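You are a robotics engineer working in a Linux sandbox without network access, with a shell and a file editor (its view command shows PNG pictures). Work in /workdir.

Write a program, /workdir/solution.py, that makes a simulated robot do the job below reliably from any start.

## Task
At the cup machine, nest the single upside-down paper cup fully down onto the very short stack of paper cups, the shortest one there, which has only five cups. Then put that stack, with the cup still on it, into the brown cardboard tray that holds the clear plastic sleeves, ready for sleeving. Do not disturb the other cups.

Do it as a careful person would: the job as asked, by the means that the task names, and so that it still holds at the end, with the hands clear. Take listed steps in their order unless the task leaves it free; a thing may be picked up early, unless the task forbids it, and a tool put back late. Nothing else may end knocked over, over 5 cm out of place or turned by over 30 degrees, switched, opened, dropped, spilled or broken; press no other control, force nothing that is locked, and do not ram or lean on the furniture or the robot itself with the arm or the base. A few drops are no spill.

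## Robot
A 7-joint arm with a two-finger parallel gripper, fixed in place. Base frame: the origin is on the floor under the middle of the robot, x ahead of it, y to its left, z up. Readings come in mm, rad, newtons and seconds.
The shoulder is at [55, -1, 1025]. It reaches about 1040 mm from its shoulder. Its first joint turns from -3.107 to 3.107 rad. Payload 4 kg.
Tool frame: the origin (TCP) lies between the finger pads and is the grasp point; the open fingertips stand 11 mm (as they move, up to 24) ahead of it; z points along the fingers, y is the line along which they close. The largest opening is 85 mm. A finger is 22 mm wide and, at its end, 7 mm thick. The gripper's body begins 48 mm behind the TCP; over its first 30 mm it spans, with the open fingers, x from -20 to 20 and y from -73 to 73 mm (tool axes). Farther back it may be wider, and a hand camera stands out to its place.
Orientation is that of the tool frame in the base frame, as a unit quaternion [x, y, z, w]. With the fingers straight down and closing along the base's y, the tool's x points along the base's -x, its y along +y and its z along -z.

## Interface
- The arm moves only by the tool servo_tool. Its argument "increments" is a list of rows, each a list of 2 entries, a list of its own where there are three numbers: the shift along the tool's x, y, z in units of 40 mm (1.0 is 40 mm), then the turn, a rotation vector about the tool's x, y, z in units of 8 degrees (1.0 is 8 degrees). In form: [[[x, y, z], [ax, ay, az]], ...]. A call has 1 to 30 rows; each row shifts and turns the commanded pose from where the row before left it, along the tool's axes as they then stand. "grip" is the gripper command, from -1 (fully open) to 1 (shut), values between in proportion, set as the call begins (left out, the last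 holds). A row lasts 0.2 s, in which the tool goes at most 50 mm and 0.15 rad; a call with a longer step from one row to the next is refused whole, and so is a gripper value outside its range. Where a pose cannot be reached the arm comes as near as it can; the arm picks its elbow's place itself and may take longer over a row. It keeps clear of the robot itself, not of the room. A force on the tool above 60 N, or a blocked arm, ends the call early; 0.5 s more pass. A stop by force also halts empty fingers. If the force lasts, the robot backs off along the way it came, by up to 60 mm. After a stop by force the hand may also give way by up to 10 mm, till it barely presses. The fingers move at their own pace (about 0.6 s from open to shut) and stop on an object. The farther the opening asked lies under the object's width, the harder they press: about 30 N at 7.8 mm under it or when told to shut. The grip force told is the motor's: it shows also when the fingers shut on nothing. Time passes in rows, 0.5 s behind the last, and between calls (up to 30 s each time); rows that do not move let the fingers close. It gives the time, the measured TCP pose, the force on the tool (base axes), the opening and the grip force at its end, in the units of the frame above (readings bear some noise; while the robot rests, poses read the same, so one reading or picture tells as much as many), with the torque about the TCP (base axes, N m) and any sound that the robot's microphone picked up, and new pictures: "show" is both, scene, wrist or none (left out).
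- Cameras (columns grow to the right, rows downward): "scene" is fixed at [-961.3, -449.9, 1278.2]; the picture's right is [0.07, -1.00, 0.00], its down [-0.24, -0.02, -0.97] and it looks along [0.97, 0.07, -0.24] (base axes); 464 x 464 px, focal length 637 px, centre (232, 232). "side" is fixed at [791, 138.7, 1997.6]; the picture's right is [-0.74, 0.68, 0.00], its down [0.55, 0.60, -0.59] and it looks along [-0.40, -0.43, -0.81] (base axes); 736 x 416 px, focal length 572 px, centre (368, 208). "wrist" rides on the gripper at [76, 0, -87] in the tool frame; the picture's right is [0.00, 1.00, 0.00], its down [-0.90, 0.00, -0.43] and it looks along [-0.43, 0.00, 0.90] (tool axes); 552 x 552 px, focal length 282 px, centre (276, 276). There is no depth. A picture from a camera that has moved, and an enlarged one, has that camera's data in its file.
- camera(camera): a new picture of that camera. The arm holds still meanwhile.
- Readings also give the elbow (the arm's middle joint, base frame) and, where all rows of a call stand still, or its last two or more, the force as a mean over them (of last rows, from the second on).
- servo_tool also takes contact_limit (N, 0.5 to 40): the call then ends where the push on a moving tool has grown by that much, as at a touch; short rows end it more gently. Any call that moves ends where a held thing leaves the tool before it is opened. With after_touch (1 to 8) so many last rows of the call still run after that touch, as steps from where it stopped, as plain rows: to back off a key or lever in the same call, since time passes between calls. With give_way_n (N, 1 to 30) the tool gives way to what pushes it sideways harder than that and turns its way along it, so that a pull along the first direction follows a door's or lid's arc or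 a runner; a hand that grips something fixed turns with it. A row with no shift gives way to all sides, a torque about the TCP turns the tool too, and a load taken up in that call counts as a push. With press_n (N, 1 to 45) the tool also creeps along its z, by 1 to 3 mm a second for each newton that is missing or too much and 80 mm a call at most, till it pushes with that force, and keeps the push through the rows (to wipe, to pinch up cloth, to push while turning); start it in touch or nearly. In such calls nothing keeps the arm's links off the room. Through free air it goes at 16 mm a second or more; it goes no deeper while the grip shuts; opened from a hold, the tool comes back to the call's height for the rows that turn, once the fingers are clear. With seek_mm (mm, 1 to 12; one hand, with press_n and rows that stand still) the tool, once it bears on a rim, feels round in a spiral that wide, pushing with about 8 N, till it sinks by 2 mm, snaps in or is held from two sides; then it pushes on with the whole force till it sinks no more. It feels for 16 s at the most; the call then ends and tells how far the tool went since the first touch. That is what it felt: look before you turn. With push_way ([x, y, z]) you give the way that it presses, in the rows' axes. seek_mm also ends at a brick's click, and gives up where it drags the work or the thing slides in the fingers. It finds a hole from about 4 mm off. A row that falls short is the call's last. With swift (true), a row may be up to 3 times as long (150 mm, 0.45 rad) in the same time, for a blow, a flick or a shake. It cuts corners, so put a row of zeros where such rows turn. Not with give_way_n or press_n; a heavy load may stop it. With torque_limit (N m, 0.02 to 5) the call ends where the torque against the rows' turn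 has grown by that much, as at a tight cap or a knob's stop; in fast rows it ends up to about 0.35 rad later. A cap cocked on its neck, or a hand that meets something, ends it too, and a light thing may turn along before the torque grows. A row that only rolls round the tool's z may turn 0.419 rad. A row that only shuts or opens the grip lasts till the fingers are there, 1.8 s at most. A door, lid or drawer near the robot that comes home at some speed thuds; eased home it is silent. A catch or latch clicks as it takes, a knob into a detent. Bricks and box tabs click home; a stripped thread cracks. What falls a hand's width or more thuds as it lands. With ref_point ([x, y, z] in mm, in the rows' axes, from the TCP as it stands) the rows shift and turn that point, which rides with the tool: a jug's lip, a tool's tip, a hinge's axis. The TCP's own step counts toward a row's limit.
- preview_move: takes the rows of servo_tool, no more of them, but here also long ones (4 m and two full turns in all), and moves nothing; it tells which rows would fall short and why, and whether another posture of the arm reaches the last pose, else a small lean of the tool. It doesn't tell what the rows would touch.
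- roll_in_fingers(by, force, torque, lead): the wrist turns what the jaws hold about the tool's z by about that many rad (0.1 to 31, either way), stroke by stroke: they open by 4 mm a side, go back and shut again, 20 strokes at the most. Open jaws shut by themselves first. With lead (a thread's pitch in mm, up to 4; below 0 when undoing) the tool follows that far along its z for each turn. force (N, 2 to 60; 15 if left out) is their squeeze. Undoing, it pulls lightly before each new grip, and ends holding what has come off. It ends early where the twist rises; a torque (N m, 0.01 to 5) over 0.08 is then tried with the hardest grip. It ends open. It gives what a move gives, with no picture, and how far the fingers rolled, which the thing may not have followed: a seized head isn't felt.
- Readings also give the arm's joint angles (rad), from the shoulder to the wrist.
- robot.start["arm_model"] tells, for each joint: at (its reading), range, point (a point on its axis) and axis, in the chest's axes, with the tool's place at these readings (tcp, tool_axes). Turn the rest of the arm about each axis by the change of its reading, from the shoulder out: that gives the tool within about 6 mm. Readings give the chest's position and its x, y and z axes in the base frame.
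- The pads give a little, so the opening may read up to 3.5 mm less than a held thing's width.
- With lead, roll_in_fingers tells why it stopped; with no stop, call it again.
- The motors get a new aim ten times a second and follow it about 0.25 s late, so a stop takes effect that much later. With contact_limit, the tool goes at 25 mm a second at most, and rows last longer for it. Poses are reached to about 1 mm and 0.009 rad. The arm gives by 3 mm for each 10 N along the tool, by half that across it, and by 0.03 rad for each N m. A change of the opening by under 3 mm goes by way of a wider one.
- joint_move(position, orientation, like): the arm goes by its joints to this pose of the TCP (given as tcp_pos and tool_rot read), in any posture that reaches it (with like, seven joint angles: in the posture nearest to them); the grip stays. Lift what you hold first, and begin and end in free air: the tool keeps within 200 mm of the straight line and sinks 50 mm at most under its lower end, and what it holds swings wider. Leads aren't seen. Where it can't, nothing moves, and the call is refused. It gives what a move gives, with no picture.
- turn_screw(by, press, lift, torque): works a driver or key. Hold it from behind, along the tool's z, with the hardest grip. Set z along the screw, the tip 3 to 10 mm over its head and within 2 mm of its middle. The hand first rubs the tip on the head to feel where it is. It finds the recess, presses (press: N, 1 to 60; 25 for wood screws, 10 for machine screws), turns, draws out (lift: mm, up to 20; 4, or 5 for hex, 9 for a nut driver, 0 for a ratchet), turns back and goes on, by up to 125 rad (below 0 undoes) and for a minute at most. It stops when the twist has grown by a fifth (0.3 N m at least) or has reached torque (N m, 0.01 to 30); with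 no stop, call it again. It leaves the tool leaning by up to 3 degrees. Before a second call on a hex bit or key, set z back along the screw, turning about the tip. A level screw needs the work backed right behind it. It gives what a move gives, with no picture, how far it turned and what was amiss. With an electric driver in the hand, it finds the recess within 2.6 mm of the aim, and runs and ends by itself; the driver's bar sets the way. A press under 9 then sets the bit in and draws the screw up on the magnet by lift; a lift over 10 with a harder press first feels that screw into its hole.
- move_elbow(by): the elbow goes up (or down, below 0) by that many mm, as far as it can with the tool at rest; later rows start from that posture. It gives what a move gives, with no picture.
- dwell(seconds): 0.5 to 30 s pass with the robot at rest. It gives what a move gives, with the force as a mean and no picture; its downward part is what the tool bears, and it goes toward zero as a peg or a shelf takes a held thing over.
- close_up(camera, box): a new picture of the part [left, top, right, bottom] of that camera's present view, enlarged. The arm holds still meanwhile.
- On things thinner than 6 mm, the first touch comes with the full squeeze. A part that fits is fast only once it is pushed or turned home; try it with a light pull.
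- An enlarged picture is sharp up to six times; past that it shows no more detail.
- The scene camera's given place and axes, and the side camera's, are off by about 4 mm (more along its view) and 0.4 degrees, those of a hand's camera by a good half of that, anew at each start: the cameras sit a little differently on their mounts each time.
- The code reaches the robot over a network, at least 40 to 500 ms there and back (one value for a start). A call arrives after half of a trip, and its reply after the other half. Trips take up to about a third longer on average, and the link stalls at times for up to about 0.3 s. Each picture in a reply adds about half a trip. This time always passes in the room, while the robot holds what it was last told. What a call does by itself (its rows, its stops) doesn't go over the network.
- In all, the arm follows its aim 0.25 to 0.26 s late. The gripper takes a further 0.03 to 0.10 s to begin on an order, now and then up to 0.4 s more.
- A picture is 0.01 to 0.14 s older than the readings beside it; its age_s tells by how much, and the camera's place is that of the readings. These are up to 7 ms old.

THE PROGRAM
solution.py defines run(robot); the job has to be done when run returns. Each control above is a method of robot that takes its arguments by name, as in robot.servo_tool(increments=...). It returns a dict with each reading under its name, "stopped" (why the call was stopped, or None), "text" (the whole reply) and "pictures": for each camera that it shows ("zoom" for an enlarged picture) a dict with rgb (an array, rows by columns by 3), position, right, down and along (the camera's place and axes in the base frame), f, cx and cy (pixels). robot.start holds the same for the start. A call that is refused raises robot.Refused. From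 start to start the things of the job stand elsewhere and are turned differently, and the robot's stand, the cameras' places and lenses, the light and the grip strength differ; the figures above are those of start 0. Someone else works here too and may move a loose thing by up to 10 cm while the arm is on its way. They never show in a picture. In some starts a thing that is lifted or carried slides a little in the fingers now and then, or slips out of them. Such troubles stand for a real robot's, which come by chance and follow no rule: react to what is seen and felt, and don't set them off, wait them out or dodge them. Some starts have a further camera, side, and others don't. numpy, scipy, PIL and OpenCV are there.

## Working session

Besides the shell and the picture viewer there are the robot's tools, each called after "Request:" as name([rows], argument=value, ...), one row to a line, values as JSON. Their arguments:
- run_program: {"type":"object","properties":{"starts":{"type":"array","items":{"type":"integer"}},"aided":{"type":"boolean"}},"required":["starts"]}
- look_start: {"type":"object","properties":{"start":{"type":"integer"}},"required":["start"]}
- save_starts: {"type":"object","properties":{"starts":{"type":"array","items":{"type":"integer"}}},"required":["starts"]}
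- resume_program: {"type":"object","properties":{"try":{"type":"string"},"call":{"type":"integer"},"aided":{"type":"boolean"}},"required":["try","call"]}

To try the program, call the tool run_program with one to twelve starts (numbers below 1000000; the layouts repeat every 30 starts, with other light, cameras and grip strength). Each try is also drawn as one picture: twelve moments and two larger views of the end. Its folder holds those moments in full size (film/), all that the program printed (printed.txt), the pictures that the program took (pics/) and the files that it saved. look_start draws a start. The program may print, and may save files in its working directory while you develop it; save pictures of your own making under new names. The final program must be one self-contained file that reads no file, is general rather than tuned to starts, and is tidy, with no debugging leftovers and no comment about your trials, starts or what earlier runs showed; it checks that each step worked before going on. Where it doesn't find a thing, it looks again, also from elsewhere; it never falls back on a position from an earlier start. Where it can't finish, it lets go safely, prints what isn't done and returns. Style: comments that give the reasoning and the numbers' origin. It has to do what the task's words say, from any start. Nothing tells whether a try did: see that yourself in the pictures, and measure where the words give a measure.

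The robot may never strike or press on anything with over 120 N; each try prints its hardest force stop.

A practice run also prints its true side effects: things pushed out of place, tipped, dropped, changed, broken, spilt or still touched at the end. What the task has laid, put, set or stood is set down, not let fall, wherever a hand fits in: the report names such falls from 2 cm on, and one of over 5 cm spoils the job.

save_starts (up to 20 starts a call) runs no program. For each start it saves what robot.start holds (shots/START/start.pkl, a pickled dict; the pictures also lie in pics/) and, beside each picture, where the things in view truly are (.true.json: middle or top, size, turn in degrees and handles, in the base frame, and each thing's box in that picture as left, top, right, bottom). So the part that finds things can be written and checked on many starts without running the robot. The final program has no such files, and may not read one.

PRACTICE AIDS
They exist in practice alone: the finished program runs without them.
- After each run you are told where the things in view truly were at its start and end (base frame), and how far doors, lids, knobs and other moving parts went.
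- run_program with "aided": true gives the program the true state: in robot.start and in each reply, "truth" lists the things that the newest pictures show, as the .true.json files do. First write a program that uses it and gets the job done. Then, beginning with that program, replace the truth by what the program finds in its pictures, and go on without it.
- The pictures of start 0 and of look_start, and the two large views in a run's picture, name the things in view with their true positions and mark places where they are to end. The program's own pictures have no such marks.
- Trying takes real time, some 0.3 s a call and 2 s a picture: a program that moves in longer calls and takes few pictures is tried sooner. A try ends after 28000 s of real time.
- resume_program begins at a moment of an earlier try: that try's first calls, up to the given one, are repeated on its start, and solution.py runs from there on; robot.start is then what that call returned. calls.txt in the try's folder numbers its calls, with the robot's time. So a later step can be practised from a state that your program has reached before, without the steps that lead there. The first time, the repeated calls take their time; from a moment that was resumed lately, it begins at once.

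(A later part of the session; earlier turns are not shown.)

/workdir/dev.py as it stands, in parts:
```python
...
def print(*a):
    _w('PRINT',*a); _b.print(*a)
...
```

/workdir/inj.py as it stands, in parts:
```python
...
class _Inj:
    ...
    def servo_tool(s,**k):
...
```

```bash
cd /workdir && cat > solution.py <<'E'
def run(robot):
    s = robot.start
    print({k: s[k] for k in ("time", "tcp_pos", "opening", "gripper_force", "stopped")})
    for _ in range(2):
        s = robot.servo_tool(increments=[[[0, 0, 0], [0, 0, 0]]])
        print({k: s[k] for k in ("time", "tcp_pos", "opening", "gripper_force", "stopped")})
E
sed -n 44,66p runs/038_start150/calls.txt | tr '\n' ';'; head -3 runs/038_start150/calls.txt
```

```text
44 130.9 s servo_tool;45 132.6 s servo_tool;46 134.0 s servo_tool;47 135.8 s servo_tool;48 140.1 s servo_tool;49 141.5 s servo_tool;50 142.7 s servo_tool;51 145.9 s servo_tool;52 148.7 s servo_tool;53 150.2 s servo_tool;54 151.5 s servo_tool;55 152.8 s servo_tool;56 154.4 s servo_tool;57 155.5 s servo_tool;58 156.6 s servo_tool;59 160.7 s servo_tool;60 162.4 s servo_tool;61 164.5 s servo_tool;62 168.7 s move_elbow;63 169.8 s servo_tool;64 176.9 s servo_tool;65 178.1 s servo_tool;66 183.6 s servo_tool;1 1.2 s servo_tool
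2 9.8 s joint_move
3 11.3 s joint_move
```

Request:
resume_program(try="038_start150", call=59)

```text
start 150: the program ran to its end; ended at 158 s after 2 calls; force stops 0; side effects: deck stack is still touched; picture: runs/039_start150/film.png
truly, at the start (base frame, mm): paper cup stack middle [569.0, -389.0, 970.0], turned 37.0 degrees; cardboard tray middle [128.0, -612.0, 784.0], turned -135.0 degrees; top cup middle [359.0, -314.0, 872.0], turned 61.0 degrees; top cup middle [709.0, -87.0, 947.0], turned 85.0 degrees; top cup middle [323.0, -353.0, 876.0], turned -105.0 degrees; paper cup stack middle [361.0, -314.0, 821.0], turned 61.0 degrees; top cup middle [576.0, 180.0, 876.0], turned 66.0 degrees; paper cup stack middle [710.0, -87.0, 895.0], turned 85.0 degrees; top cup middle [502.0, -219.0, 775.0], turned -135.0 degrees; top cup middle [658.0, 113.0, 876.0], turned -160.0 degrees; top cup middle [502.0, 248.0, 876.0], turned -135.0 degrees; top cup middle [752.0, 31.0, 956.0], turned -106.0 degrees; paper cup stack middle [325.0, -353.0, 823.0], turned -105.0 degrees; top cup middle [336.0, -410.0, 880.0], turned -135.0 degrees
truly, at the end (base frame, mm): paper cup stack middle [449.0, -269.0, 958.0], turned 37.0 degrees; cardboard tray middle [128.0, -612.0, 784.0], turned -135.0 degrees; top cup middle [449.0, -269.0, 972.0], turned 53.0 degrees; top cup middle [359.0, -314.0, 872.0], turned 61.0 degrees; paper cup stack middle [361.0, -314.0, 821.0], turned 61.0 degrees; top cup middle [323.0, -353.0, 876.0], turned -105.0 degrees; paper cup stack middle [325.0, -353.0, 823.0], turned -105.0 degrees; top cup middle [336.0, -410.0, 880.0], turned -135.0 degrees; paper cup stack middle [424.0, -412.0, 817.0], turned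 8.0 degrees; top cup middle [379.0, -440.0, 880.0], turned 135.0 degrees; deck stop button middle [598.0, -416.0, 955.0], slid to -0.0 (shut 0.0, open 3.0); paper cup stack middle [337.0, -410.0, 825.0], turned -135.0 degrees; deck start button middle [580.0, -434.0, 955.0], slid to -0.0 (shut 0.0, open 3.0); paper cup stack middle [379.0, -441.0, 825.0], turned 135.0 degrees; paper cup stack middle [447.0, -459.0, 825.0], turned -17.0 degrees; top cup middle [398.0, -488.0, 939.0], turned 15.0 degrees
truly, parts that move: deck start button slides from 0 (shut) to 3 (open) mm: -0 at the start, -0 to -0 on the way, -0 at the end; main switch turns from 0 (shut) to 90 (open) degrees: 90 at the start, 90 to 90 on the way, 90 at the end; deck stop button slides from 0 (shut) to 3 (open) mm: -0 at the start, -0 to -0 on the way, -0 at the end
{'time': 156.2, 'tcp_pos': [444.7, -264.2, 952.2], 'opening': 49.8, 'gripper_force': 24.6, 'stopped': None}
{'time': 157.2, 'tcp_pos': [444.7, -264.2, 952.0], 'opening': 49.8, 'gripper_force': 24.7, 'stopped': None}
{'time': 158.3, 'tcp_pos': [444.6, -264.2, 952.0], 'opening': 49.8, 'gripper_force': 25.1, 'stopped': None}
```

Request:
resume_program(try="038_start150", call=60)

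```text
start 150: the program ran to its end; ended at 160 s after 2 calls; force stops 0; side effects: deck stack is still touched; picture: runs/040_start150/film.png
truly, at the start (base frame, mm): paper cup stack middle [569.0, -389.0, 970.0], turned 37.0 degrees; cardboard tray middle [128.0, -612.0, 784.0], turned -135.0 degrees; top cup middle [359.0, -314.0, 872.0], turned 61.0 degrees; top cup middle [709.0, -87.0, 947.0], turned 85.0 degrees; top cup middle [323.0, -353.0, 876.0], turned -105.0 degrees; paper cup stack middle [361.0, -314.0, 821.0], turned 61.0 degrees; top cup middle [576.0, 180.0, 876.0], turned 66.0 degrees; paper cup stack middle [710.0, -87.0, 895.0], turned 85.0 degrees; top cup middle [502.0, -219.0, 775.0], turned -135.0 degrees; top cup middle [658.0, 113.0, 876.0], turned -160.0 degrees; top cup middle [502.0, 248.0, 876.0], turned -135.0 degrees; top cup middle [752.0, 31.0, 956.0], turned -106.0 degrees; paper cup stack middle [325.0, -353.0, 823.0], turned -105.0 degrees; top cup middle [336.0, -410.0, 880.0], turned -135.0 degrees
truly, at the end (base frame, mm): paper cup stack middle [543.0, -172.0, 957.0], turned 37.0 degrees; cardboard tray middle [128.0, -612.0, 784.0], turned -135.0 degrees; top cup middle [543.0, -172.0, 972.0], turned 53.0 degrees; top cup middle [709.0, -87.0, 947.0], turned 85.0 degrees; paper cup stack middle [710.0, -87.0, 895.0], turned 85.0 degrees; paper cup stack middle [710.0, -87.0, 809.0], turned 85.0 degrees; top cup middle [359.0, -314.0, 872.0], turned 61.0 degrees; deck stop button middle [598.0, -416.0, 955.0], slid to -0.0 (shut 0.0, open 3.0); paper cup stack middle [361.0, -314.0, 821.0], turned 61.0 degrees; deck start button middle [580.0, -434.0, 955.0], slid to -0.0 (shut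 0.0, open 3.0); top cup middle [323.0, -353.0, 876.0], turned -105.0 degrees; paper cup stack middle [752.0, 31.0, 903.0], turned -106.0 degrees; paper cup stack middle [424.0, -412.0, 817.0], turned 8.0 degrees; paper cup stack middle [325.0, -353.0, 823.0], turned -105.0 degrees; top cup middle [658.0, 113.0, 876.0], turned -160.0 degrees; paper cup stack middle [753.0, 32.0, 813.0], turned -106.0 degrees
truly, parts that move: deck stop button slides from 0 (shut) to 3 (open) mm: -0 at the start, -0 to -0 on the way, -0 at the end; deck start button slides from 0 (shut) to 3 (open) mm: -0 at the start, -0 to -0 on the way, -0 at the end
{'time': 157.7, 'tcp_pos': [538.2, -167.0, 951.6], 'opening': 49.8, 'gripper_force': 24.6, 'stopped': None}
{'time': 158.8, 'tcp_pos': [537.9, -167.3, 951.7], 'opening': 49.8, 'gripper_force': 24.7, 'stopped': None}
{'time': 159.9, 'tcp_pos': [537.9, -167.3, 951.6], 'opening': 49.8, 'gripper_force': 25.1, 'stopped': None}
```

Request:
resume_program(try="038_start150", call=56)

```text
start 150: the program ran to its end; ended at 152 s after 2 calls; force stops 0; side effects: deck stack is still touched; picture: runs/041_start150/film.png
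truly, at the start (base frame, mm): paper cup stack middle [569.0, -389.0, 970.0], turned 37.0 degrees; cardboard tray middle [128.0, -612.0, 784.0], turned -135.0 degrees; top cup middle [359.0, -314.0, 872.0], turned 61.0 degrees; top cup middle [709.0, -87.0, 947.0], turned 85.0 degrees; top cup middle [323.0, -353.0, 876.0], turned -105.0 degrees; paper cup stack middle [361.0, -314.0, 821.0], turned 61.0 degrees; top cup middle [576.0, 180.0, 876.0], turned 66.0 degrees; paper cup stack middle [710.0, -87.0, 895.0], turned 85.0 degrees; top cup middle [502.0, -219.0, 775.0], turned -135.0 degrees; top cup middle [658.0, 113.0, 876.0], turned -160.0 degrees; top cup middle [502.0, 248.0, 876.0], turned -135.0 degrees; top cup middle [752.0, 31.0, 956.0], turned -106.0 degrees; paper cup stack middle [325.0, -353.0, 823.0], turned -105.0 degrees; top cup middle [336.0, -410.0, 880.0], turned -135.0 degrees
truly, at the end (base frame, mm): paper cup stack middle [523.0, -344.0, 1053.0], turned 37.0 degrees; cardboard tray middle [128.0, -612.0, 784.0], turned -135.0 degrees; top cup middle [523.0, -344.0, 1067.0], turned 53.0 degrees; deck stop button middle [598.0, -416.0, 955.0], slid to -0.0 (shut 0.0, open 3.0); deck start button middle [580.0, -434.0, 955.0], slid to -0.0 (shut 0.0, open 3.0); top cup middle [445.0, -510.0, 977.0], turned -168.0 degrees; top cup middle [544.0, -529.0, 964.0], turned -32.0 degrees; top cup middle [398.0, -488.0, 939.0], turned 15.0 degrees; paper cup stack middle [446.0, -510.0, 924.0], turned -168.0 degrees; top cup middle [495.0, -542.0, 939.0], turned 133.0 degrees; paper cup stack middle [544.0, -527.0, 911.0], turned -32.0 degrees; top cup middle [359.0, -314.0, 872.0], turned 61.0 degrees; top cup middle [379.0, -440.0,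 880.0], turned 135.0 degrees; top cup middle [450.0, -562.0, 993.0], turned 92.0 degrees; paper cup stack middle [398.0, -489.0, 886.0], turned 15.0 degrees; paper cup stack middle [424.0, -412.0, 817.0], turned 8.0 degrees
truly, parts that move: deck start button slides from 0 (shut) to 3 (open) mm: -0 at the start, -0 to -0 on the way, -0 at the end; main switch turns from 0 (shut) to 90 (open) degrees: 90 at the start, 90 to 90 on the way, 90 at the end; deck stop button slides from 0 (shut) to 3 (open) mm: -0 at the start, -0 to -0 on the way, -0 at the end
{'time': 149.9, 'tcp_pos': [518.1, -339.2, 1047.2], 'opening': 49.8, 'gripper_force': 22.1, 'stopped': None}
{'time': 151.1, 'tcp_pos': [517.9, -339.3, 1047.1], 'opening': 49.8, 'gripper_force': 24.9, 'stopped': None}
{'time': 152.2, 'tcp_pos': [517.9, -339.3, 1047.1], 'opening': 49.8, 'gripper_force': 24.6, 'stopped': None}
```

Request:
resume_program(try="038_start150", call=54)

```text
start 150: the program ran to its end; ended at 149 s after 2 calls; force stops 0; side effects: deck stack is still touched; picture: runs/042_start150/film.png
truly, at the start (base frame, mm): paper cup stack middle [569.0, -389.0, 970.0], turned 37.0 degrees; cardboard tray middle [128.0, -612.0, 784.0], turned -135.0 degrees; top cup middle [359.0, -314.0, 872.0], turned 61.0 degrees; top cup middle [709.0, -87.0, 947.0], turned 85.0 degrees; top cup middle [323.0, -353.0, 876.0], turned -105.0 degrees; paper cup stack middle [361.0, -314.0, 821.0], turned 61.0 degrees; top cup middle [576.0, 180.0, 876.0], turned 66.0 degrees; paper cup stack middle [710.0, -87.0, 895.0], turned 85.0 degrees; top cup middle [502.0, -219.0, 775.0], turned -135.0 degrees; top cup middle [658.0, 113.0, 876.0], turned -160.0 degrees; top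 cup middle [502.0, 248.0, 876.0], turned -135.0 degrees; top cup middle [752.0, 31.0, 956.0], turned -106.0 degrees; paper cup stack middle [325.0, -353.0, 823.0], turned -105.0 degrees; top cup middle [336.0, -410.0, 880.0], turned -135.0 degrees
truly, at the end (base frame, mm): paper cup stack middle [548.0, -368.0, 983.0], turned 37.0 degrees; cardboard tray middle [128.0, -612.0, 784.0], turned -135.0 degrees; top cup middle [548.0, -368.0, 998.0], turned 54.0 degrees; deck stop button middle [598.0, -416.0, 955.0], slid to -0.0 (shut 0.0, open 3.0); deck start button middle [580.0, -434.0, 955.0], slid to -0.0 (shut 0.0, open 3.0); top cup middle [544.0, -529.0, 964.0], turned -32.0 degrees; paper cup stack middle [544.0, -527.0, 911.0], turned -32.0 degrees; top cup middle [445.0, -510.0, 977.0], turned -168.0 degrees; paper cup stack middle [446.0, -510.0, 924.0], turned -168.0 degrees; top cup middle [495.0, -542.0, 939.0], turned 133.0 degrees; top cup middle [398.0, -488.0, 939.0], turned 15.0 degrees; paper cup stack middle [447.0, -459.0, 825.0], turned -17.0 degrees; paper cup stack middle [424.0, -412.0, 817.0], turned 8.0 degrees; paper cup stack middle [495.0, -542.0, 886.0], turned 133.0 degrees; top cup middle [379.0, -440.0, 880.0], turned 135.0 degrees; paper cup stack middle [398.0, -489.0, 886.0], turned 15.0 degrees
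truly, parts that move: deck start button slides from 0 (shut) to 3 (open) mm: -0 at the start, -0 to -0 on the way, -0 at the end; main switch turns from 0 (shut) to 90 (open) degrees: 90 at the start, 90 to 90 on the way, 90 at the end; deck stop button slides from 0 (shut) to 3 (open) mm: -0 at the start, -0 to -0 on the way, -0 at the end
{'time': 146.8, 'tcp_pos': [543.5, -363.2, 977.8], 'opening': 49.8, 'gripper_force': 21.0, 'stopped': None}
{'time': 147.9, 'tcp_pos': [543.5, -363.0, 977.7], 'opening': 49.8, 'gripper_force': 21.3, 'stopped': None}
{'time': 149.0, 'tcp_pos': [543.5, -363.1, 977.7], 'opening': 49.8, 'gripper_force': 21.9, 'stopped': None}
```

```bash
cd /workdir && cp main.py solution.py && cmp solution.py runs/038_start149/solution.py && echo same
```

```text
same
```

Request:
run_program(starts=[161,162,163,164,165,166,167,168,169,170,171,172], aided=false)

```text
start 161: the program ran to its end; ended at 217 s after 89 calls; force stops 0; side effects: none; picture: runs/043_start161/film.png
truly, at the start (base frame, mm): paper cup stack middle [623.0, 80.0, 970.0], turned 127.0 degrees; cardboard tray middle [474.0, -392.0, 784.0], turned -90.0 degrees; top cup middle [441.0, -174.0, 859.0], turned 179.0 degrees; top cup middle [462.0, -221.0, 859.0], turned -141.0 degrees; main switch middle [404.0, -600.0, 1310.0], turned to 90.0 degrees (shut 0.0, open 90.0); top cup middle [521.0, -146.0, 918.0], turned -35.0 degrees; top cup middle [592.0, -259.0, 968.0], turned 164.0 degrees; top cup middle [428.0, -72.0, 876.0], turned -60.0 degrees; top cup middle [478.0, -103.0, 880.0], turned -90.0 degrees; paper cup stack middle [440.0, -174.0, 815.0], turned 179.0 degrees; paper cup stack middle [462.0, -222.0, 815.0], turned -141.0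 degrees; cup shell stack middle [647.0, -358.0, 1180.0], turned -90.0 degrees; heater switch middle [404.0, -600.0, 1395.0], turned to 0.0 degrees (shut 0.0, open 60.0); paper cup stack middle [592.0, -259.0, 916.0], turned 164.0 degrees; paper cup stack middle [522.0, -147.0, 865.0], turned -35.0 degrees; paper cup stack middle [514.0, -234.0, 819.0], turned 100.0 degrees
truly, at the end (base frame, mm): paper cup stack middle [486.0, -401.0, 797.0], turned 138.0 degrees; cardboard tray middle [474.0, -392.0, 784.0], turned -90.0 degrees; top cup middle [513.0, 390.0, 947.0], turned 130.0 degrees; paper cup stack middle [513.0, 390.0, 895.0], turned 130.0 degrees; top cup middle [460.0, 503.0, 956.0], turned -61.0 degrees; paper cup stack middle [460.0, 504.0, 903.0], turned -61.0 degrees; top cup middle [335.0, 495.0, 876.0], turned -115.0 degrees; top cup middle [426.0, -18.0, 872.0], turned 106.0 degrees; deck stop button middle [667.0, 79.0, 955.0], slid to -0.0 (shut 0.0, open 3.0); deck start button middle [667.0, 53.0, 955.0], slid to -0.0 (shut 0.0, open 3.0); paper cup stack middle [513.0, 390.0, 809.0], turned 130.0 degrees; counted cup stack middle [335.0, 495.0, 823.0], turned -115.0 degrees; top cup middle [428.0, -72.0, 876.0], turned -60.0 degrees; paper cup stack middle [427.0, -16.0, 821.0], turned 106.0 degrees; paper cup stack middle [460.0, 505.0, 813.0], turned -61.0 degrees
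truly, parts that move: main switch turns from 0 (shut) to 90 (open) degrees: 90 at the start, 90 to 90 on the way, 90 at the end; heater switch turns from 0 (shut) to 60 (open) degrees: 0 at the start, 0 to 0 on the way, 0 at the end; deck start button slides from 0 (shut) to 3 (open) mm: -0 at the start, -0 to -0 on the way, -0 at the end; deck stop button slides from 0 (shut) to 3 (open) mm: -0 at the start, -0 to -0 on the way, -0 at the end; green start button slides from 0 (shut) to 4 (open) mm: -0 at the start, -0 to -0 on the way, -0 at the end; red stop button slides from 0 (shut) to 4 (open) mm: -0 at the start, -0 to -0 on the way, -0 at the end; mould carousel turns from 0 (shut) to 360 (open) degrees: 0 at the start, 0 to 0 on the way, 0 at the end
Done: the cup is nested on the short stack, and the stack stands in the tray.

start 162: the program ran to its end; ended at 187 s after 90 calls; force stops 0; side effects: none; picture: runs/043_start162/film.png
truly, at the start (base frame, mm): paper cup stack middle [529.0, -424.0, 970.0], turned 96.0 degrees; cardboard tray middle [93.0, -648.0, 784.0], turned -135.0 degrees; top cup middle [224.0, -470.0, 859.0], turned 134.0 degrees; top cup middle [206.0, -518.0, 859.0], turned 174.0 degrees; paper cup stack middle [224.0, -470.0, 815.0], turned 134.0 degrees; top cup middle [288.0, -389.0, 876.0], turned -105.0 degrees; main switch middle [-103.0, -745.0, 1310.0], turned to 90.0 degrees (shut 0.0, open 90.0); paper cup stack middle [205.0, -518.0, 815.0], turned 174.0 degrees; top cup middle [301.0, -507.0, 918.0], turned -80.0 degrees; top cup middle [301.0, -446.0, 880.0], turned -135.0 degrees; top cup middle [271.0, -637.0, 968.0], turned 119.0 degrees
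truly, at the end (base frame, mm): paper cup stack middle [98.0, -664.0, 797.0], turned 106.0 degrees; cardboard tray middle [93.0, -648.0, 784.0], turned -135.0 degrees; top cup middle [674.0, -122.0, 947.0], turned 85.0 degrees; paper cup stack middle [674.0, -122.0, 895.0], turned 85.0 degrees; top cup middle [716.0, -5.0, 956.0], turned -106.0 degrees; paper cup stack middle [717.0, -4.0, 903.0], turned -106.0 degrees; top cup middle [622.0, 78.0, 876.0], turned -160.0 degrees; top cup middle [324.0, -349.0, 872.0], turned 61.0 degrees; deck stop button middle [563.0, -451.0, 955.0], slid to -0.0 (shut 0.0, open 3.0); deck start button middle [544.0, -469.0, 955.0], slid to -0.0 (shut 0.0, open 3.0); paper cup stack middle [674.0, -122.0, 809.0], turned 85.0 degrees; top cup middle [541.0, 145.0, 876.0], turned 66.0 degrees; top cup middle [288.0, -389.0, 876.0], turned -105.0 degrees; counted cup stack middle [622.0, 78.0, 823.0], turned -160.0 degrees; paper cup stack middle [326.0, -349.0, 821.0], turned 61.0 degrees; counted cup stack middle [541.0, 145.0, 823.0], turned 66.0 degrees
truly, parts that move: main switch turns from 0 (shut) to 90 (open) degrees: 90 at the start, 90 to 90 on the way, 90 at the end; deck start button slides from 0 (shut) to 3 (open) mm: -0 at the start, -0 to -0 on the way, -0 at the end; deck stop button slides from 0 (shut) to 3 (open) mm: -0 at the start, -0 to -0 on the way, -0 at the end; heater switch turns from 0 (shut) to 60 (open) degrees: 0 at the start, 0 to 0 on the way, 0 at the end; green start button slides from 0 (shut) to 4 (open) mm: -0 at the start, -0 to -0 on the way, -0 at the end; red stop button slides from 0 (shut) to 4 (open) mm: -0 at the start, -0 to -0 on the way, -0 at the end; mould carousel turns from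 0 (shut) to 360 (open) degrees: 0 at the start, 0 to 0 on the way, 0 at the end; speed dial turns from 0 (shut) to 180 (open) degrees: 90 at the start, 90 to 90 on the way, 90 at the end
Done: the cup is nested on the short stack, and the stack stands in the tray.

start 163: the program ran to its end; ended at 206 s after 93 calls; force stops 0; side effects: none; picture: runs/043_start163/film.png
truly, at the start (base frame, mm): paper cup stack middle [524.0, -419.0, 970.0], turned 19.0 degrees; cardboard tray middle [93.0, -648.0, 784.0], turned -135.0 degrees; top cup middle [288.0, -389.0, 876.0], turned -105.0 degrees; top cup middle [301.0, -507.0, 918.0], turned -80.0 degrees; top cup middle [324.0, -349.0, 872.0], turned 61.0 degrees; top cup middle [301.0, -446.0, 880.0], turned -135.0 degrees; top cup middle [224.0, -470.0, 859.0], turned 134.0 degrees; top cup middle [363.0, -524.0, 939.0], turned 15.0 degrees; top cup middle [343.0, -476.0, 880.0], turned 135.0 degrees; top cup middle [206.0, -518.0, 859.0], turned 174.0 degrees; paper cup stack middle [289.0, -388.0, 823.0], turned -105.0 degrees; top cup middle [410.0, -546.0, 977.0], turned -168.0 degrees; paper cup stack middle [301.0, -508.0, 865.0], turned -80.0 degrees; top cup middle [271.0, -637.0, 968.0], turned 119.0 degrees; paper cup stack middle [326.0, -349.0, 821.0], turned 61.0 degrees; paper cup stack middle [302.0, -445.0, 825.0], turned -135.0 degrees
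truly, at the end (base frame, mm): paper cup stack middle [95.0, -667.0, 797.0], turned 30.0 degrees; cardboard tray middle [93.0, -648.0, 784.0], turned -135.0 degrees; top cup middle [674.0, -122.0, 947.0], turned 85.0 degrees; paper cup stack middle [674.0, -122.0, 895.0], turned 85.0 degrees; top cup middle [716.0, -5.0, 956.0], turned -106.0 degrees; paper cup stack middle [717.0, -4.0, 903.0], turned -106.0 degrees; top cup middle [622.0, 78.0, 876.0], turned -160.0 degrees; top cup middle [324.0, -349.0, 872.0], turned 61.0 degrees; deck stop button middle [563.0, -451.0, 955.0], slid to -0.0 (shut 0.0, open 3.0); top cup middle [541.0, 145.0, 876.0], turned 66.0 degrees; deck start button middle [544.0, -469.0, 955.0], slid to -0.0 (shut 0.0, open 3.0); paper cup stack middle [674.0, -122.0, 809.0], turned 85.0 degrees; top cup middle [288.0, -389.0, 876.0], turned -105.0 degrees; counted cup stack middle [622.0, 78.0, 823.0], turned -160.0 degrees; paper cup stack middle [326.0, -349.0, 821.0], turned 61.0 degrees; counted cup stack middle [541.0, 145.0, 823.0], turned 66.0 degrees
truly, parts that move: deck stop button slides from 0 (shut) to 3 (open) mm: -0 at the start, -0 to -0 on the way, -0 at the end; deck start button slides from 0 (shut) to 3 (open) mm: -0 at the start, -0 to -0 on the way, -0 at the end; main switch turns from 0 (shut) to 90 (open) degrees: 90 at the start, 90 to 90 on the way, 90 at the end; mould carousel turns from 0 (shut) to 360 (open) degrees: 0 at the start, 0 to 0 on the way, 0 at the end
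Done: the cup is nested on the short stack, and the stack stands in the tray.

start 164: the program ran to its end; ended at 194 s after 90 calls; force stops 0; side effects: none; picture: runs/043_start164/film.png
truly, at the start (base frame, mm): paper cup stack middle [466.0, -446.0, 970.0], turned -130.0 degrees; cardboard tray middle [58.0, -683.0, 784.0], turned -135.0 degrees; top cup middle [252.0, -424.0, 876.0], turned -105.0 degrees; top cup middle [289.0, -385.0, 872.0], turned 61.0 degrees; top cup middle [265.0, -481.0, 880.0], turned -135.0 degrees; top cup middle [265.0, -543.0, 918.0], turned -80.0 degrees; top cup middle [189.0, -505.0, 859.0], turned 134.0 degrees; top cup middle [327.0, -559.0, 939.0], turned 15.0 degrees; paper cup stack middle [254.0, -424.0, 823.0], turned -105.0 degrees; top cup middle [308.0, -511.0, 880.0], turned 135.0 degrees; paper cup stack middle [291.0, -384.0, 821.0], turned 61.0 degrees; top cup middle [375.0, -581.0, 977.0], turned -168.0 degrees; paper cup stack middle [265.0, -544.0, 865.0], turned -80.0 degrees; paper cup stack middle [267.0, -481.0, 825.0], turned -135.0 degrees; top cup middle [171.0, -554.0, 859.0], turned 174.0 degrees; paper cup stack middle [189.0, -505.0, 815.0], turned 134.0 degrees
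truly, at the end (base frame, mm): paper cup stack middle [62.0, -700.0, 797.0], turned -121.0 degrees; cardboard tray middle [58.0, -683.0, 784.0], turned -135.0 degrees; top cup middle [639.0, -158.0, 947.0], turned 85.0 degrees; paper cup stack middle [639.0, -158.0, 895.0], turned 85.0 degrees; top cup middle [681.0, -40.0, 956.0], turned -106.0 degrees; paper cup stack middle [681.0, -40.0, 903.0], turned -106.0 degrees; top cup middle [587.0, 43.0, 876.0], turned -160.0 degrees; top cup middle [289.0, -385.0, 872.0], turned 61.0 degrees; deck stop button middle [528.0, -486.0, 955.0], slid to -0.0 (shut 0.0, open 3.0); deck start button middle [509.0, -505.0, 955.0], slid to -0.0 (shut 0.0, open 3.0); top cup middle [506.0, 110.0, 876.0], turned 66.0 degrees; paper cup stack middle [639.0, -158.0, 809.0], turned 85.0 degrees; counted cup stack middle [587.0, 43.0, 823.0], turned -160.0 degrees; top cup middle [252.0, -424.0, 876.0], turned -105.0 degrees; paper cup stack middle [291.0, -384.0, 821.0], turned 61.0 degrees; counted cup stack middle [506.0, 110.0, 823.0], turned 66.0 degrees
truly, parts that move: deck start button slides from 0 (shut) to 3 (open) mm: -0 at the start, -0 to -0 on the way, -0 at the end; deck stop button slides from 0 (shut) to 3 (open) mm: -0 at the start, -0 to -0 on the way, -0 at the end; mould carousel turns from 0 (shut) to 360 (open) degrees: 0 at the start, 0 to 0 on the way, 0 at the end
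Done: the cup is nested on the short stack, and the stack stands in the tray.

start 165: the program ran to its end; ended at 166 s after 79 calls; force stops 0; side effects: none; picture: runs/043_start165/film.png
truly, at the start (base frame, mm): paper cup stack middle [553.0, -359.0, 970.0], turned 27.0 degrees; cardboard tray middle [128.0, -612.0, 784.0], turned -135.0 degrees; top cup middle [259.0, -435.0, 859.0], turned 134.0 degrees; top cup middle [323.0, -353.0, 876.0], turned -105.0 degrees; top cup middle [336.0, -472.0, 918.0], turned -80.0 degrees; top cup middle [336.0, -410.0, 880.0], turned -135.0 degrees; top cup middle [242.0, -483.0, 859.0], turned 174.0 degrees; top cup middle [359.0, -314.0, 872.0], turned 61.0 degrees; paper cup stack middle [259.0, -434.0, 815.0], turned 134.0 degrees; paper cup stack middle [336.0, -473.0, 865.0], turned -80.0 degrees; top cup middle [398.0, -488.0, 939.0], turned 15.0 degrees; paper cup stack middle [325.0, -353.0, 823.0], turned -105.0 degrees; top cup middle [306.0, -601.0, 968.0], turned 119.0 degrees; top cup middle [379.0, -441.0, 880.0], turned 135.0 degrees; paper cup stack middle [241.0, -483.0, 815.0], turned 174.0 degrees; paper cup stack middle [337.0, -410.0, 825.0], turned -135.0 degrees
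truly, at the end (base frame, mm): paper cup stack middle [126.0, -626.0, 797.0], turned 34.0 degrees; cardboard tray middle [128.0, -612.0, 784.0], turned -135.0 degrees; top cup middle [709.0, -87.0, 947.0], turned 85.0 degrees; paper cup stack middle [710.0, -87.0, 895.0], turned 85.0 degrees; top cup middle [752.0, 30.0, 956.0], turned -106.0 degrees; paper cup stack middle [752.0, 31.0, 903.0], turned -106.0 degrees; top cup middle [658.0, 113.0, 876.0], turned -160.0 degrees; top cup middle [359.0, -314.0, 872.0], turned 61.0 degrees; deck stop button middle [598.0, -416.0, 955.0], slid to -0.0 (shut 0.0, open 3.0); deck start button middle [580.0, -434.0, 955.0], slid to -0.0 (shut 0.0, open 3.0); paper cup stack middle [710.0, -87.0, 809.0], turned 85.0 degrees; top cup middle [323.0, -353.0, 876.0], turned -105.0 degrees; paper cup stack middle [361.0, -314.0, 821.0], turned 61.0 degrees; counted cup stack middle [658.0, 113.0, 823.0], turned -160.0 degrees; paper cup stack middle [753.0, 32.0, 813.0], turned -106.0 degrees; top cup middle [502.0, 247.0, 876.0], turned -135.0 degrees
truly, parts that move: deck start button slides from 0 (shut) to 3 (open) mm: -0 at the start, -0 to -0 on the way, -0 at the end; deck stop button slides from 0 (shut) to 3 (open) mm: -0 at the start, -0 to -0 on the way, -0 at the end; red stop button slides from 0 (shut) to 4 (open) mm: -0 at the start, -0 to -0 on the way, -0 at the end; mould carousel turns from 0 (shut) to 360 (open) degrees: 0 at the start, 0 to 0 on the way, 0 at the end
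Done: the cup is nested on the short stack, and the stack stands in the tray.

start 166: the program ran to its end; ended at 189 s after 85 calls; force stops 0; side effects: none; picture: runs/043_start166/film.png
truly, at the start (base frame, mm): paper cup stack middle [669.0, 18.0, 970.0], turned 72.0 degrees; cardboard tray middle [524.0, -442.0, 784.0], turned -90.0 degrees; top cup middle [476.0, -68.0, 872.0], turned 106.0 degrees; top cup middle [563.0, 340.0, 947.0], turned 130.0 degrees; top cup middle [478.0, -122.0, 876.0], turned -60.0 degrees; paper cup stack middle [563.0, 340.0, 895.0], turned 130.0 degrees; paper cup stack middle [477.0, -66.0, 821.0], turned 106.0 degrees; deck stop button middle [717.0, 29.0, 955.0], slid to -0.0 (shut 0.0, open 3.0); top cup middle [528.0, -153.0, 880.0], turned -90.0 degrees; top cup middle [510.0, 453.0, 956.0], turned -61.0 degrees; top cup middle [510.0, 100.0, 775.0], turned -90.0 degrees; deck start button middle [717.0, 3.0, 955.0], slid to -0.0 (shut 0.0, open 3.0); paper cup stack middle [479.0, -120.0, 823.0], turned -60.0 degrees
truly, at the end (base frame, mm): paper cup stack middle [537.0, -453.0, 797.0], turned 79.0 degrees; cardboard tray middle [524.0, -442.0, 784.0], turned -90.0 degrees; top cup middle [563.0, 340.0, 947.0], turned 130.0 degrees; paper cup stack middle [563.0, 340.0, 895.0], turned 130.0 degrees; top cup middle [510.0, 453.0, 956.0], turned -61.0 degrees; paper cup stack middle [510.0, 453.0, 903.0], turned -61.0 degrees; top cup middle [385.0, 445.0, 876.0], turned -115.0 degrees; top cup middle [476.0, -68.0, 872.0], turned 106.0 degrees; deck stop button middle [717.0, 29.0, 955.0], slid to -0.0 (shut 0.0, open 3.0); deck start button middle [717.0, 3.0, 955.0], slid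 to -0.0 (shut 0.0, open 3.0); paper cup stack middle [563.0, 340.0, 809.0], turned 130.0 degrees; top cup middle [280.0, 435.0, 876.0], turned 111.0 degrees; top cup middle [478.0, -122.0, 876.0], turned -60.0 degrees; paper cup stack middle [477.0, -66.0, 821.0], turned 106.0 degrees; counted cup stack middle [385.0, 445.0, 823.0], turned -115.0 degrees; counted cup stack middle [280.0, 435.0, 823.0], turned 111.0 degrees
truly, parts that move: deck stop button slides from 0 (shut) to 3 (open) mm: -0 at the start, -0 to -0 on the way, -0 at the end; deck start button slides from 0 (shut) to 3 (open) mm: -0 at the start, -0 to -0 on the way, -0 at the end; mould carousel turns from 0 (shut) to 360 (open) degrees: 0 at the start, 0 to 0 on the way, 0 at the end
Done: the cup is nested on the short stack, and the stack stands in the tray.

start 167: the program ran to its end; ended at 180 s after 88 calls; force stops 0; side effects: none; picture: runs/043_start167/film.png
truly, at the start (base frame, mm): paper cup stack middle [657.0, 67.0, 970.0], turned -162.0 degrees; cardboard tray middle [524.0, -392.0, 784.0], turned -90.0 degrees; top cup middle [478.0, -72.0, 876.0], turned -60.0 degrees; top cup middle [476.0, -18.0, 872.0], turned 106.0 degrees; top cup middle [571.0, -146.0, 918.0], turned -35.0 degrees; top cup middle [528.0, -103.0, 880.0], turned -90.0 degrees; top cup middle [491.0, -174.0, 859.0], turned 179.0 degrees; top cup middle [627.0, -114.0, 939.0], turned 60.0 degrees; top cup middle [579.0, -94.0, 880.0], turned 180.0 degrees; paper cup stack middle [479.0, -70.0, 823.0], turned -60.0 degrees; top cup middle [676.0, -96.0, 977.0], turned -123.0 degrees; top cup middle [512.0, -221.0, 859.0], turned -141.0 degrees; paper cup stack middle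 [477.0, -16.0, 821.0], turned 106.0 degrees; paper cup stack middle [572.0, -147.0, 865.0], turned -35.0 degrees; paper cup stack middle [529.0, -102.0, 825.0], turned -90.0 degrees; paper cup stack middle [490.0, -174.0, 815.0], turned 179.0 degrees
truly, at the end (base frame, mm): paper cup stack middle [539.0, -403.0, 797.0], turned -150.0 degrees; cardboard tray middle [523.0, -392.0, 784.0], turned -90.0 degrees; top cup middle [563.0, 390.0, 947.0], turned 130.0 degrees; paper cup stack middle [563.0, 390.0, 895.0], turned 130.0 degrees; top cup middle [510.0, 503.0, 956.0], turned -61.0 degrees; paper cup stack middle [510.0, 503.0, 903.0], turned -61.0 degrees; top cup middle [385.0, 495.0, 876.0], turned -115.0 degrees; top cup middle [476.0, -18.0, 872.0], turned 106.0 degrees; deck stop button middle [717.0, 79.0, 955.0], slid to -0.0 (shut 0.0, open 3.0); deck start button middle [717.0, 53.0, 955.0], slid to -0.0 (shut 0.0, open 3.0); paper cup stack middle [563.0, 390.0, 809.0], turned 130.0 degrees; top cup middle [478.0, -72.0, 876.0], turned -60.0 degrees; paper cup stack middle [477.0, -16.0, 821.0], turned 106.0 degrees; counted cup stack middle [385.0, 495.0, 823.0], turned -115.0 degrees; paper cup stack middle [510.0, 504.0, 813.0], turned -61.0 degrees; top cup middle [180.0, 480.0, 876.0], turned -90.0 degrees
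truly, parts that move: deck start button slides from 0 (shut) to 3 (open) mm: -0 at the start, -0 to -0 on the way, -0 at the end; deck stop button slides from 0 (shut) to 3 (open) mm: -0 at the start, -0 to -0 on the way, -0 at the end; main switch turns from 0 (shut) to 90 (open) degrees: 90 at the start, 90 to 90 on the way, 90 at the end; green start button slides from 0 (shut) to 4 (open) mm: -0 at the start, -0 to -0 on the way, -0 at the end; red stop button slides from 0 (shut) to 4 (open) mm: -0 at the start, -0 to -0 on the way, -0 at the end; mould carousel turns from 0 (shut) to 360 (open) degrees: 0 at the start, 0 to 0 on the way, 0 at the end
Done: the cup is nested on the short stack, and the stack stands in the tray.

start 168: the program ran to its end; ended at 178 s after 86 calls; force stops 0; side effects: none; picture: runs/043_start168/film.png
truly, at the start (base frame, mm): paper cup stack middle [669.0, 20.0, 970.0], turned 72.0 degrees; cardboard tray middle [524.0, -442.0, 784.0], turned -90.0 degrees; top cup middle [563.0, 340.0, 947.0], turned 130.0 degrees; top cup middle [510.0, 453.0, 956.0], turned -61.0 degrees; paper cup stack middle [563.0, 340.0, 895.0], turned 130.0 degrees; top cup middle [280.0, 435.0, 876.0], turned 111.0 degrees; top cup middle [385.0, 445.0, 876.0], turned -115.0 degrees; top cup middle [476.0, -68.0, 872.0], turned 106.0 degrees; top cup middle [180.0, 430.0, 876.0], turned -90.0 degrees; paper cup stack middle [510.0, 454.0, 903.0], turned -61.0 degrees
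truly, at the end (base frame, mm): paper cup stack middle [539.0, -451.0, 797.0], turned 82.0 degrees; cardboard tray middle [524.0, -442.0, 784.0], turned -90.0 degrees; top cup middle [563.0, 340.0, 947.0], turned 130.0 degrees; paper cup stack middle [563.0, 340.0, 895.0], turned 130.0 degrees; top cup middle [510.0, 453.0, 956.0], turned -61.0 degrees; paper cup stack middle [510.0, 454.0, 903.0], turned -61.0 degrees; top cup middle [385.0, 445.0, 876.0], turned -115.0 degrees; top cup middle [476.0, -68.0, 872.0], turned 106.0 degrees; deck stop button middle [717.0, 29.0, 955.0], slid to -0.0 (shut 0.0, open 3.0); deck start button middle [717.0, 3.0, 955.0], slid to -0.0 (shut 0.0, open 3.0); paper cup stack middle [563.0, 340.0, 809.0], turned 130.0 degrees; top cup middle [280.0, 435.0, 876.0], turned 111.0 degrees; top cup middle [478.0, -122.0, 876.0], turned -60.0 degrees; counted cup stack middle [385.0, 445.0, 823.0], turned -115.0 degrees; paper cup stack middle [477.0, -66.0, 821.0], turned 106.0 degrees; counted cup stack middle [280.0, 435.0, 823.0], turned 111.0 degrees
truly, parts that move: deck stop button slides from 0 (shut) to 3 (open) mm: -0 at the start, -0 to -0 on the way, -0 at the end; deck start button slides from 0 (shut) to 3 (open) mm: -0 at the start, -0 to -0 on the way, -0 at the end; mould carousel turns from 0 (shut) to 360 (open) degrees: 0 at the start, 0 to 0 on the way, 0 at the end
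Done: the cup is nested on the short stack, and the stack stands in the tray.

start 169: the program ran to its end; ended at 214 s after 87 calls; force stops 0; side effects: none; picture: runs/043_start169/film.png
truly, at the start (base frame, mm): paper cup stack middle [460.0, 568.0, 970.0], turned -109.0 degrees; cardboard tray middle [683.0, 129.0, 784.0], turned -45.0 degrees; top cup middle [424.0, 323.0, 876.0], turned -15.0 degrees; top cup middle [543.0, 336.0, 918.0], turned 10.0 degrees; top cup middle [385.0, 360.0, 872.0], turned 151.0 degrees; top cup middle [481.0, 336.0, 880.0], turned -45.0 degrees; top cup middle [505.0, 259.0, 859.0], turned -136.0 degrees; top cup middle [559.0, 398.0, 939.0], turned 105.0 degrees; top cup middle [511.0, 379.0, 880.0], turned -135.0 degrees; paper cup stack middle [423.0, 325.0, 823.0], turned -15.0 degrees; top cup middle [553.0, 242.0, 859.0], turned -96.0 degrees; paper cup stack middle [543.0, 336.0, 865.0], turned 10.0 degrees; top cup middle [581.0, 445.0, 977.0], turned -78.0 degrees; paper cup stack middle [384.0, 361.0, 821.0], turned 151.0 degrees; paper cup stack middle [481.0, 338.0, 825.0], turned -45.0 degrees; paper cup stack middle [505.0, 259.0, 815.0], turned -136.0 degrees
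truly, at the end (base frame, mm): paper cup stack middle [699.0, 132.0, 797.0], turned -100.0 degrees; cardboard tray middle [683.0, 129.0, 784.0], turned -45.0 degrees; top cup middle [158.0, 709.0, 947.0], turned 175.0 degrees; paper cup stack middle [158.0, 710.0, 895.0], turned 175.0 degrees; top cup middle [40.0, 752.0, 956.0], turned -16.0 degrees; paper cup stack middle [40.0, 752.0, 903.0], turned -16.0 degrees; top cup middle [-43.0, 658.0, 876.0], turned -70.0 degrees; top cup middle [385.0, 360.0, 872.0], turned 151.0 degrees; deck stop button middle [486.0, 598.0, 955.0], slid to -0.0 (shut 0.0, open 3.0); deck start button middle [505.0, 580.0, 955.0], slid to -0.0 (shut 0.0, open 3.0); paper cup stack middle [157.0, 710.0, 809.0], turned 175.0 degrees; counted cup stack middle [-43.0, 658.0, 823.0], turned -70.0 degrees; top cup middle [424.0, 323.0, 876.0], turned -15.0 degrees; paper cup stack middle [384.0, 361.0, 821.0], turned 151.0 degrees; paper cup stack middle [39.0, 753.0, 813.0], turned -16.0 degrees; top cup middle [-177.0, 502.0, 876.0], turned -45.0 degrees
truly, parts that move: main switch turns from 0 (shut) to 90 (open) degrees: 90 at the start, 90 to 90 on the way, 90 at the end; heater switch turns from 0 (shut) to 60 (open) degrees: 0 at the start, 0 to 0 on the way, 0 at the end; green start button slides from 0 (shut) to 4 (open) mm: -0 at the start, -0 to -0 on the way, -0 at the end; deck start button slides from 0 (shut) to 3 (open) mm: -0 at the start, -0 to -0 on the way, -0 at the end; deck stop button slides from 0 (shut) to 3 (open) mm: -0 at the start, -0 to -0 on the way, -0 at the end; red stop button slides from 0 (shut) to 4 (open) mm: -0 at the start, -0 to -0 on the way, -0 at the end; mould carousel turns from 0 (shut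) to 360 (open) degrees: 0 at the start, 0 to 0 on the way, 0 at the end
Done: the cup is nested on the short stack, and the stack stands in the tray.

start 170: the program ran to its end; ended at 173 s after 87 calls; force stops 0; side effects: none; picture: runs/043_start170/film.png
truly, at the start (base frame, mm): paper cup stack middle [471.0, -417.0, 970.0], turned 117.0 degrees; cardboard tray middle [22.0, -648.0, 784.0], turned -135.0 degrees; top cup middle [217.0, -389.0, 876.0], turned -105.0 degrees; top cup middle [230.0, -507.0, 918.0], turned -80.0 degrees; top cup middle [153.0, -470.0, 859.0], turned 134.0 degrees; top cup middle [230.0, -446.0, 880.0], turned -135.0 degrees; top cup middle [253.0, -349.0, 872.0], turned 61.0 degrees; top cup middle [136.0, -518.0, 859.0], turned 174.0 degrees; top cup middle [292.0, -524.0, 939.0], turned 15.0 degrees; paper cup stack middle [219.0, -388.0, 823.0], turned -105.0 degrees; paper cup stack middle [230.0, -508.0, 865.0], turned -80.0 degrees; top cup middle [273.0, -476.0, 880.0], turned 135.0 degrees; paper cup stack middle [153.0, -470.0, 815.0], turned 134.0 degrees; top cup middle [200.0, -637.0, 968.0], turned 119.0 degrees; paper cup stack middle [231.0, -445.0, 825.0], turned -135.0 degrees; paper cup stack middle [255.0, -349.0, 821.0], turned 61.0 degrees
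truly, at the end (base frame, mm): paper cup stack middle [25.0, -668.0, 797.0], turned 126.0 degrees; cardboard tray middle [22.0, -648.0, 784.0], turned -135.0 degrees; top cup middle [603.0, -122.0, 947.0], turned 85.0 degrees; paper cup stack middle [603.0, -122.0, 895.0], turned 85.0 degrees; top cup middle [646.0, -5.0, 956.0], turned -106.0 degrees; paper cup stack middle [646.0, -4.0, 903.0], turned -106.0 degrees; top cup middle [552.0, 78.0, 876.0], turned -160.0 degrees; top cup middle [253.0, -349.0, 872.0], turned 61.0 degrees; deck stop button middle [492.0, -451.0, 955.0], slid to -0.0 (shut 0.0, open 3.0); deck start button middle [474.0, -469.0, 955.0], slid to -0.0 (shut 0.0, open 3.0); top cup middle [470.0, 145.0, 876.0], turned 66.0 degrees; paper cup stack middle [604.0, -122.0, 809.0], turned 85.0 degrees; top cup middle [217.0, -389.0, 876.0], turned -105.0 degrees; counted cup stack middle [552.0, 78.0, 823.0], turned -160.0 degrees; paper cup stack middle [255.0, -349.0, 821.0], turned 61.0 degrees; counted cup stack middle [470.0, 145.0, 823.0], turned 66.0 degrees
truly, parts that move: deck start button slides from 0 (shut) to 3 (open) mm: -0 at the start, -0 to -0 on the way, -0 at the end; deck stop button slides from 0 (shut) to 3 (open) mm: -0 at the start, -0 to -0 on the way, -0 at the end; main switch turns from 0 (shut) to 90 (open) degrees: 90 at the start, 90 to 90 on the way, 90 at the end; heater switch turns from 0 (shut) to 60 (open) degrees: 0 at the start, 0 to 0 on the way, 0 at the end; mould carousel turns from 0 (shut) to 360 (open) degrees: 0 at the start, 0 to 0 on the way, 0 at the end
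Done: the cup is nested on the short stack, and the stack stands in the tray.

start 171: the program ran to its end; ended at 176 s after 90 calls; force stops 0; side effects: none; picture: runs/043_start171/film.png
truly, at the start (base frame, mm): paper cup stack middle [481.0, -430.0, 970.0], turned -98.0 degrees; cardboard tray middle [58.0, -683.0, 784.0], turned -135.0 degrees; top cup middle [289.0, -385.0, 872.0], turned 61.0 degrees; top cup middle [252.0, -424.0, 876.0], turned -105.0 degrees; top cup middle [265.0, -481.0, 880.0], turned -135.0 degrees; paper cup stack middle [291.0, -384.0, 821.0], turned 61.0 degrees; top cup middle [265.0, -543.0, 918.0], turned -80.0 degrees; paper cup stack middle [254.0, -424.0, 823.0], turned -105.0 degrees; top cup middle [189.0, -505.0, 859.0], turned 134.0 degrees; top cup middle [308.0, -511.0, 880.0], turned 135.0 degrees; top cup middle [327.0, -559.0, 939.0], turned 15.0 degrees; paper cup stack middle [267.0, -481.0, 825.0], turned -135.0 degrees; paper cup stack middle [265.0, -544.0, 865.0], turned -80.0 degrees; top cup middle [375.0, -581.0, 977.0], turned -168.0 degrees; top cup middle [171.0, -554.0, 859.0], turned 174.0 degrees; paper cup stack middle [328.0, -560.0, 886.0], turned 15.0 degrees
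truly, at the end (base frame, mm): paper cup stack middle [60.0, -699.0, 797.0], turned -87.0 degrees; cardboard tray middle [58.0, -683.0, 784.0], turned -135.0 degrees; top cup middle [639.0, -158.0, 947.0], turned 85.0 degrees; paper cup stack middle [639.0, -158.0, 895.0], turned 85.0 degrees; top cup middle [681.0, -40.0, 956.0], turned -106.0 degrees; paper cup stack middle [681.0, -40.0, 903.0], turned -106.0 degrees; top cup middle [587.0, 43.0, 876.0], turned -160.0 degrees; top cup middle [289.0, -385.0, 872.0], turned 61.0 degrees; deck stop button middle [528.0, -486.0, 955.0], slid to -0.0 (shut 0.0, open 3.0); deck start button middle [509.0, -505.0, 955.0], slid to -0.0 (shut 0.0, open 3.0); paper cup stack middle [639.0, -158.0, 809.0], turned 85.0 degrees; top cup middle [506.0, 110.0, 876.0], turned 66.0 degrees; top cup middle [252.0, -424.0, 876.0], turned -105.0 degrees; counted cup stack middle [587.0, 43.0, 823.0], turned -160.0 degrees; paper cup stack middle [291.0, -384.0, 821.0], turned 61.0 degrees; counted cup stack middle [506.0, 110.0, 823.0], turned 66.0 degrees
truly, parts that move: deck stop button slides from 0 (shut) to 3 (open) mm: -0 at the start, -0 to -0 on the way, -0 at the end; deck start button slides from 0 (shut) to 3 (open) mm: -0 at the start, -0 to -0 on the way, -0 at the end; main switch turns from 0 (shut) to 90 (open) degrees: 90 at the start, 90 to 90 on the way, 90 at the end; heater switch turns from 0 (shut) to 60 (open) degrees: 0 at the start, 0 to 0 on the way, 0 at the end; green start button slides from 0 (shut) to 4 (open) mm: -0 at the start, -0 to -0 on the way, -0 at the end; red stop button slides from 0 (shut) to 4 (open) mm: -0 at the start, -0 to -0 on the way, -0 at the end; mould carousel turns from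 0 (shut) to 360 (open) degrees: 0 at the start, 0 to 0 on the way, 0 at the end
Done: the cup is nested on the short stack, and the stack stands in the tray.

start 172: the program ran to its end; ended at 181 s after 87 calls; force stops 0; side effects: none; picture: runs/043_start172/film.png
truly, at the start (base frame, mm): paper cup stack middle [554.0, -438.0, 970.0], turned -108.0 degrees; cardboard tray middle [129.0, -683.0, 784.0], turned -135.0 degrees; top cup middle [359.0, -385.0, 872.0], turned 61.0 degrees; top cup middle [323.0, -424.0, 876.0], turned -105.0 degrees; paper cup stack middle [361.0, -384.0, 821.0], turned 61.0 degrees; top cup middle [336.0, -481.0, 880.0], turned -135.0 degrees; paper cup stack middle [325.0, -424.0, 823.0], turned -105.0 degrees; top cup middle [379.0, -511.0, 880.0], turned 135.0 degrees; top cup middle [502.0, -290.0, 775.0], turned -135.0 degrees; top cup middle [336.0, -543.0, 918.0], turned -80.0 degrees; top cup middle [398.0, -559.0, 939.0], turned 15.0 degrees; deck stop button middle [598.0, -486.0, 955.0], slid to -0.0 (shut 0.0, open 3.0); deck start button middle [580.0, -505.0, 955.0], slid to -0.0 (shut 0.0, open 3.0); top cup middle [709.0, -158.0, 947.0], turned 85.0 degrees; top cup middle [445.0, -581.0, 977.0], turned -168.0 degrees; paper cup stack middle [337.0, -481.0, 825.0], turned -135.0 degrees
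truly, at the end (base frame, mm): paper cup stack middle [142.0, -706.0, 797.0], turned -100.0 degrees; cardboard tray middle [129.0, -683.0, 784.0], turned -135.0 degrees; top cup middle [709.0, -158.0, 947.0], turned 85.0 degrees; paper cup stack middle [710.0, -158.0, 895.0], turned 85.0 degrees; top cup middle [752.0, -40.0, 956.0], turned -106.0 degrees; paper cup stack middle [752.0, -40.0, 903.0], turned -106.0 degrees; top cup middle [658.0, 43.0, 876.0], turned -160.0 degrees; top cup middle [359.0, -385.0, 872.0], turned 61.0 degrees; deck stop button middle [598.0, -486.0, 955.0], slid to -0.0 (shut 0.0, open 3.0); top cup middle [576.0, 110.0, 876.0], turned 66.0 degrees; paper cup stack middle [710.0, -158.0, 809.0], turned 85.0 degrees; deck start button middle [580.0, -505.0, 955.0], slid to -0.0 (shut 0.0, open 3.0); counted cup stack middle [658.0, 43.0, 823.0], turned -160.0 degrees; top cup middle [323.0, -424.0, 876.0], turned -105.0 degrees; paper cup stack middle [361.0, -384.0, 821.0], turned 61.0 degrees; counted cup stack middle [576.0, 110.0, 823.0], turned 66.0 degrees
truly, parts that move: deck stop button slides from 0 (shut) to 3 (open) mm: -0 at the start, -0 to -0 on the way, -0 at the end; deck start button slides from 0 (shut) to 3 (open) mm: -0 at the start, -0 to -0 on the way, -0 at the end; main switch turns from 0 (shut) to 90 (open) degrees: 90 at the start, 90 to 90 on the way, 90 at the end; mould carousel turns from 0 (shut) to 360 (open) degrees: 0 at the start, 0 to 0 on the way, 0 at the end
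Done: the cup is nested on the short stack, and the stack stands in the tray.
```

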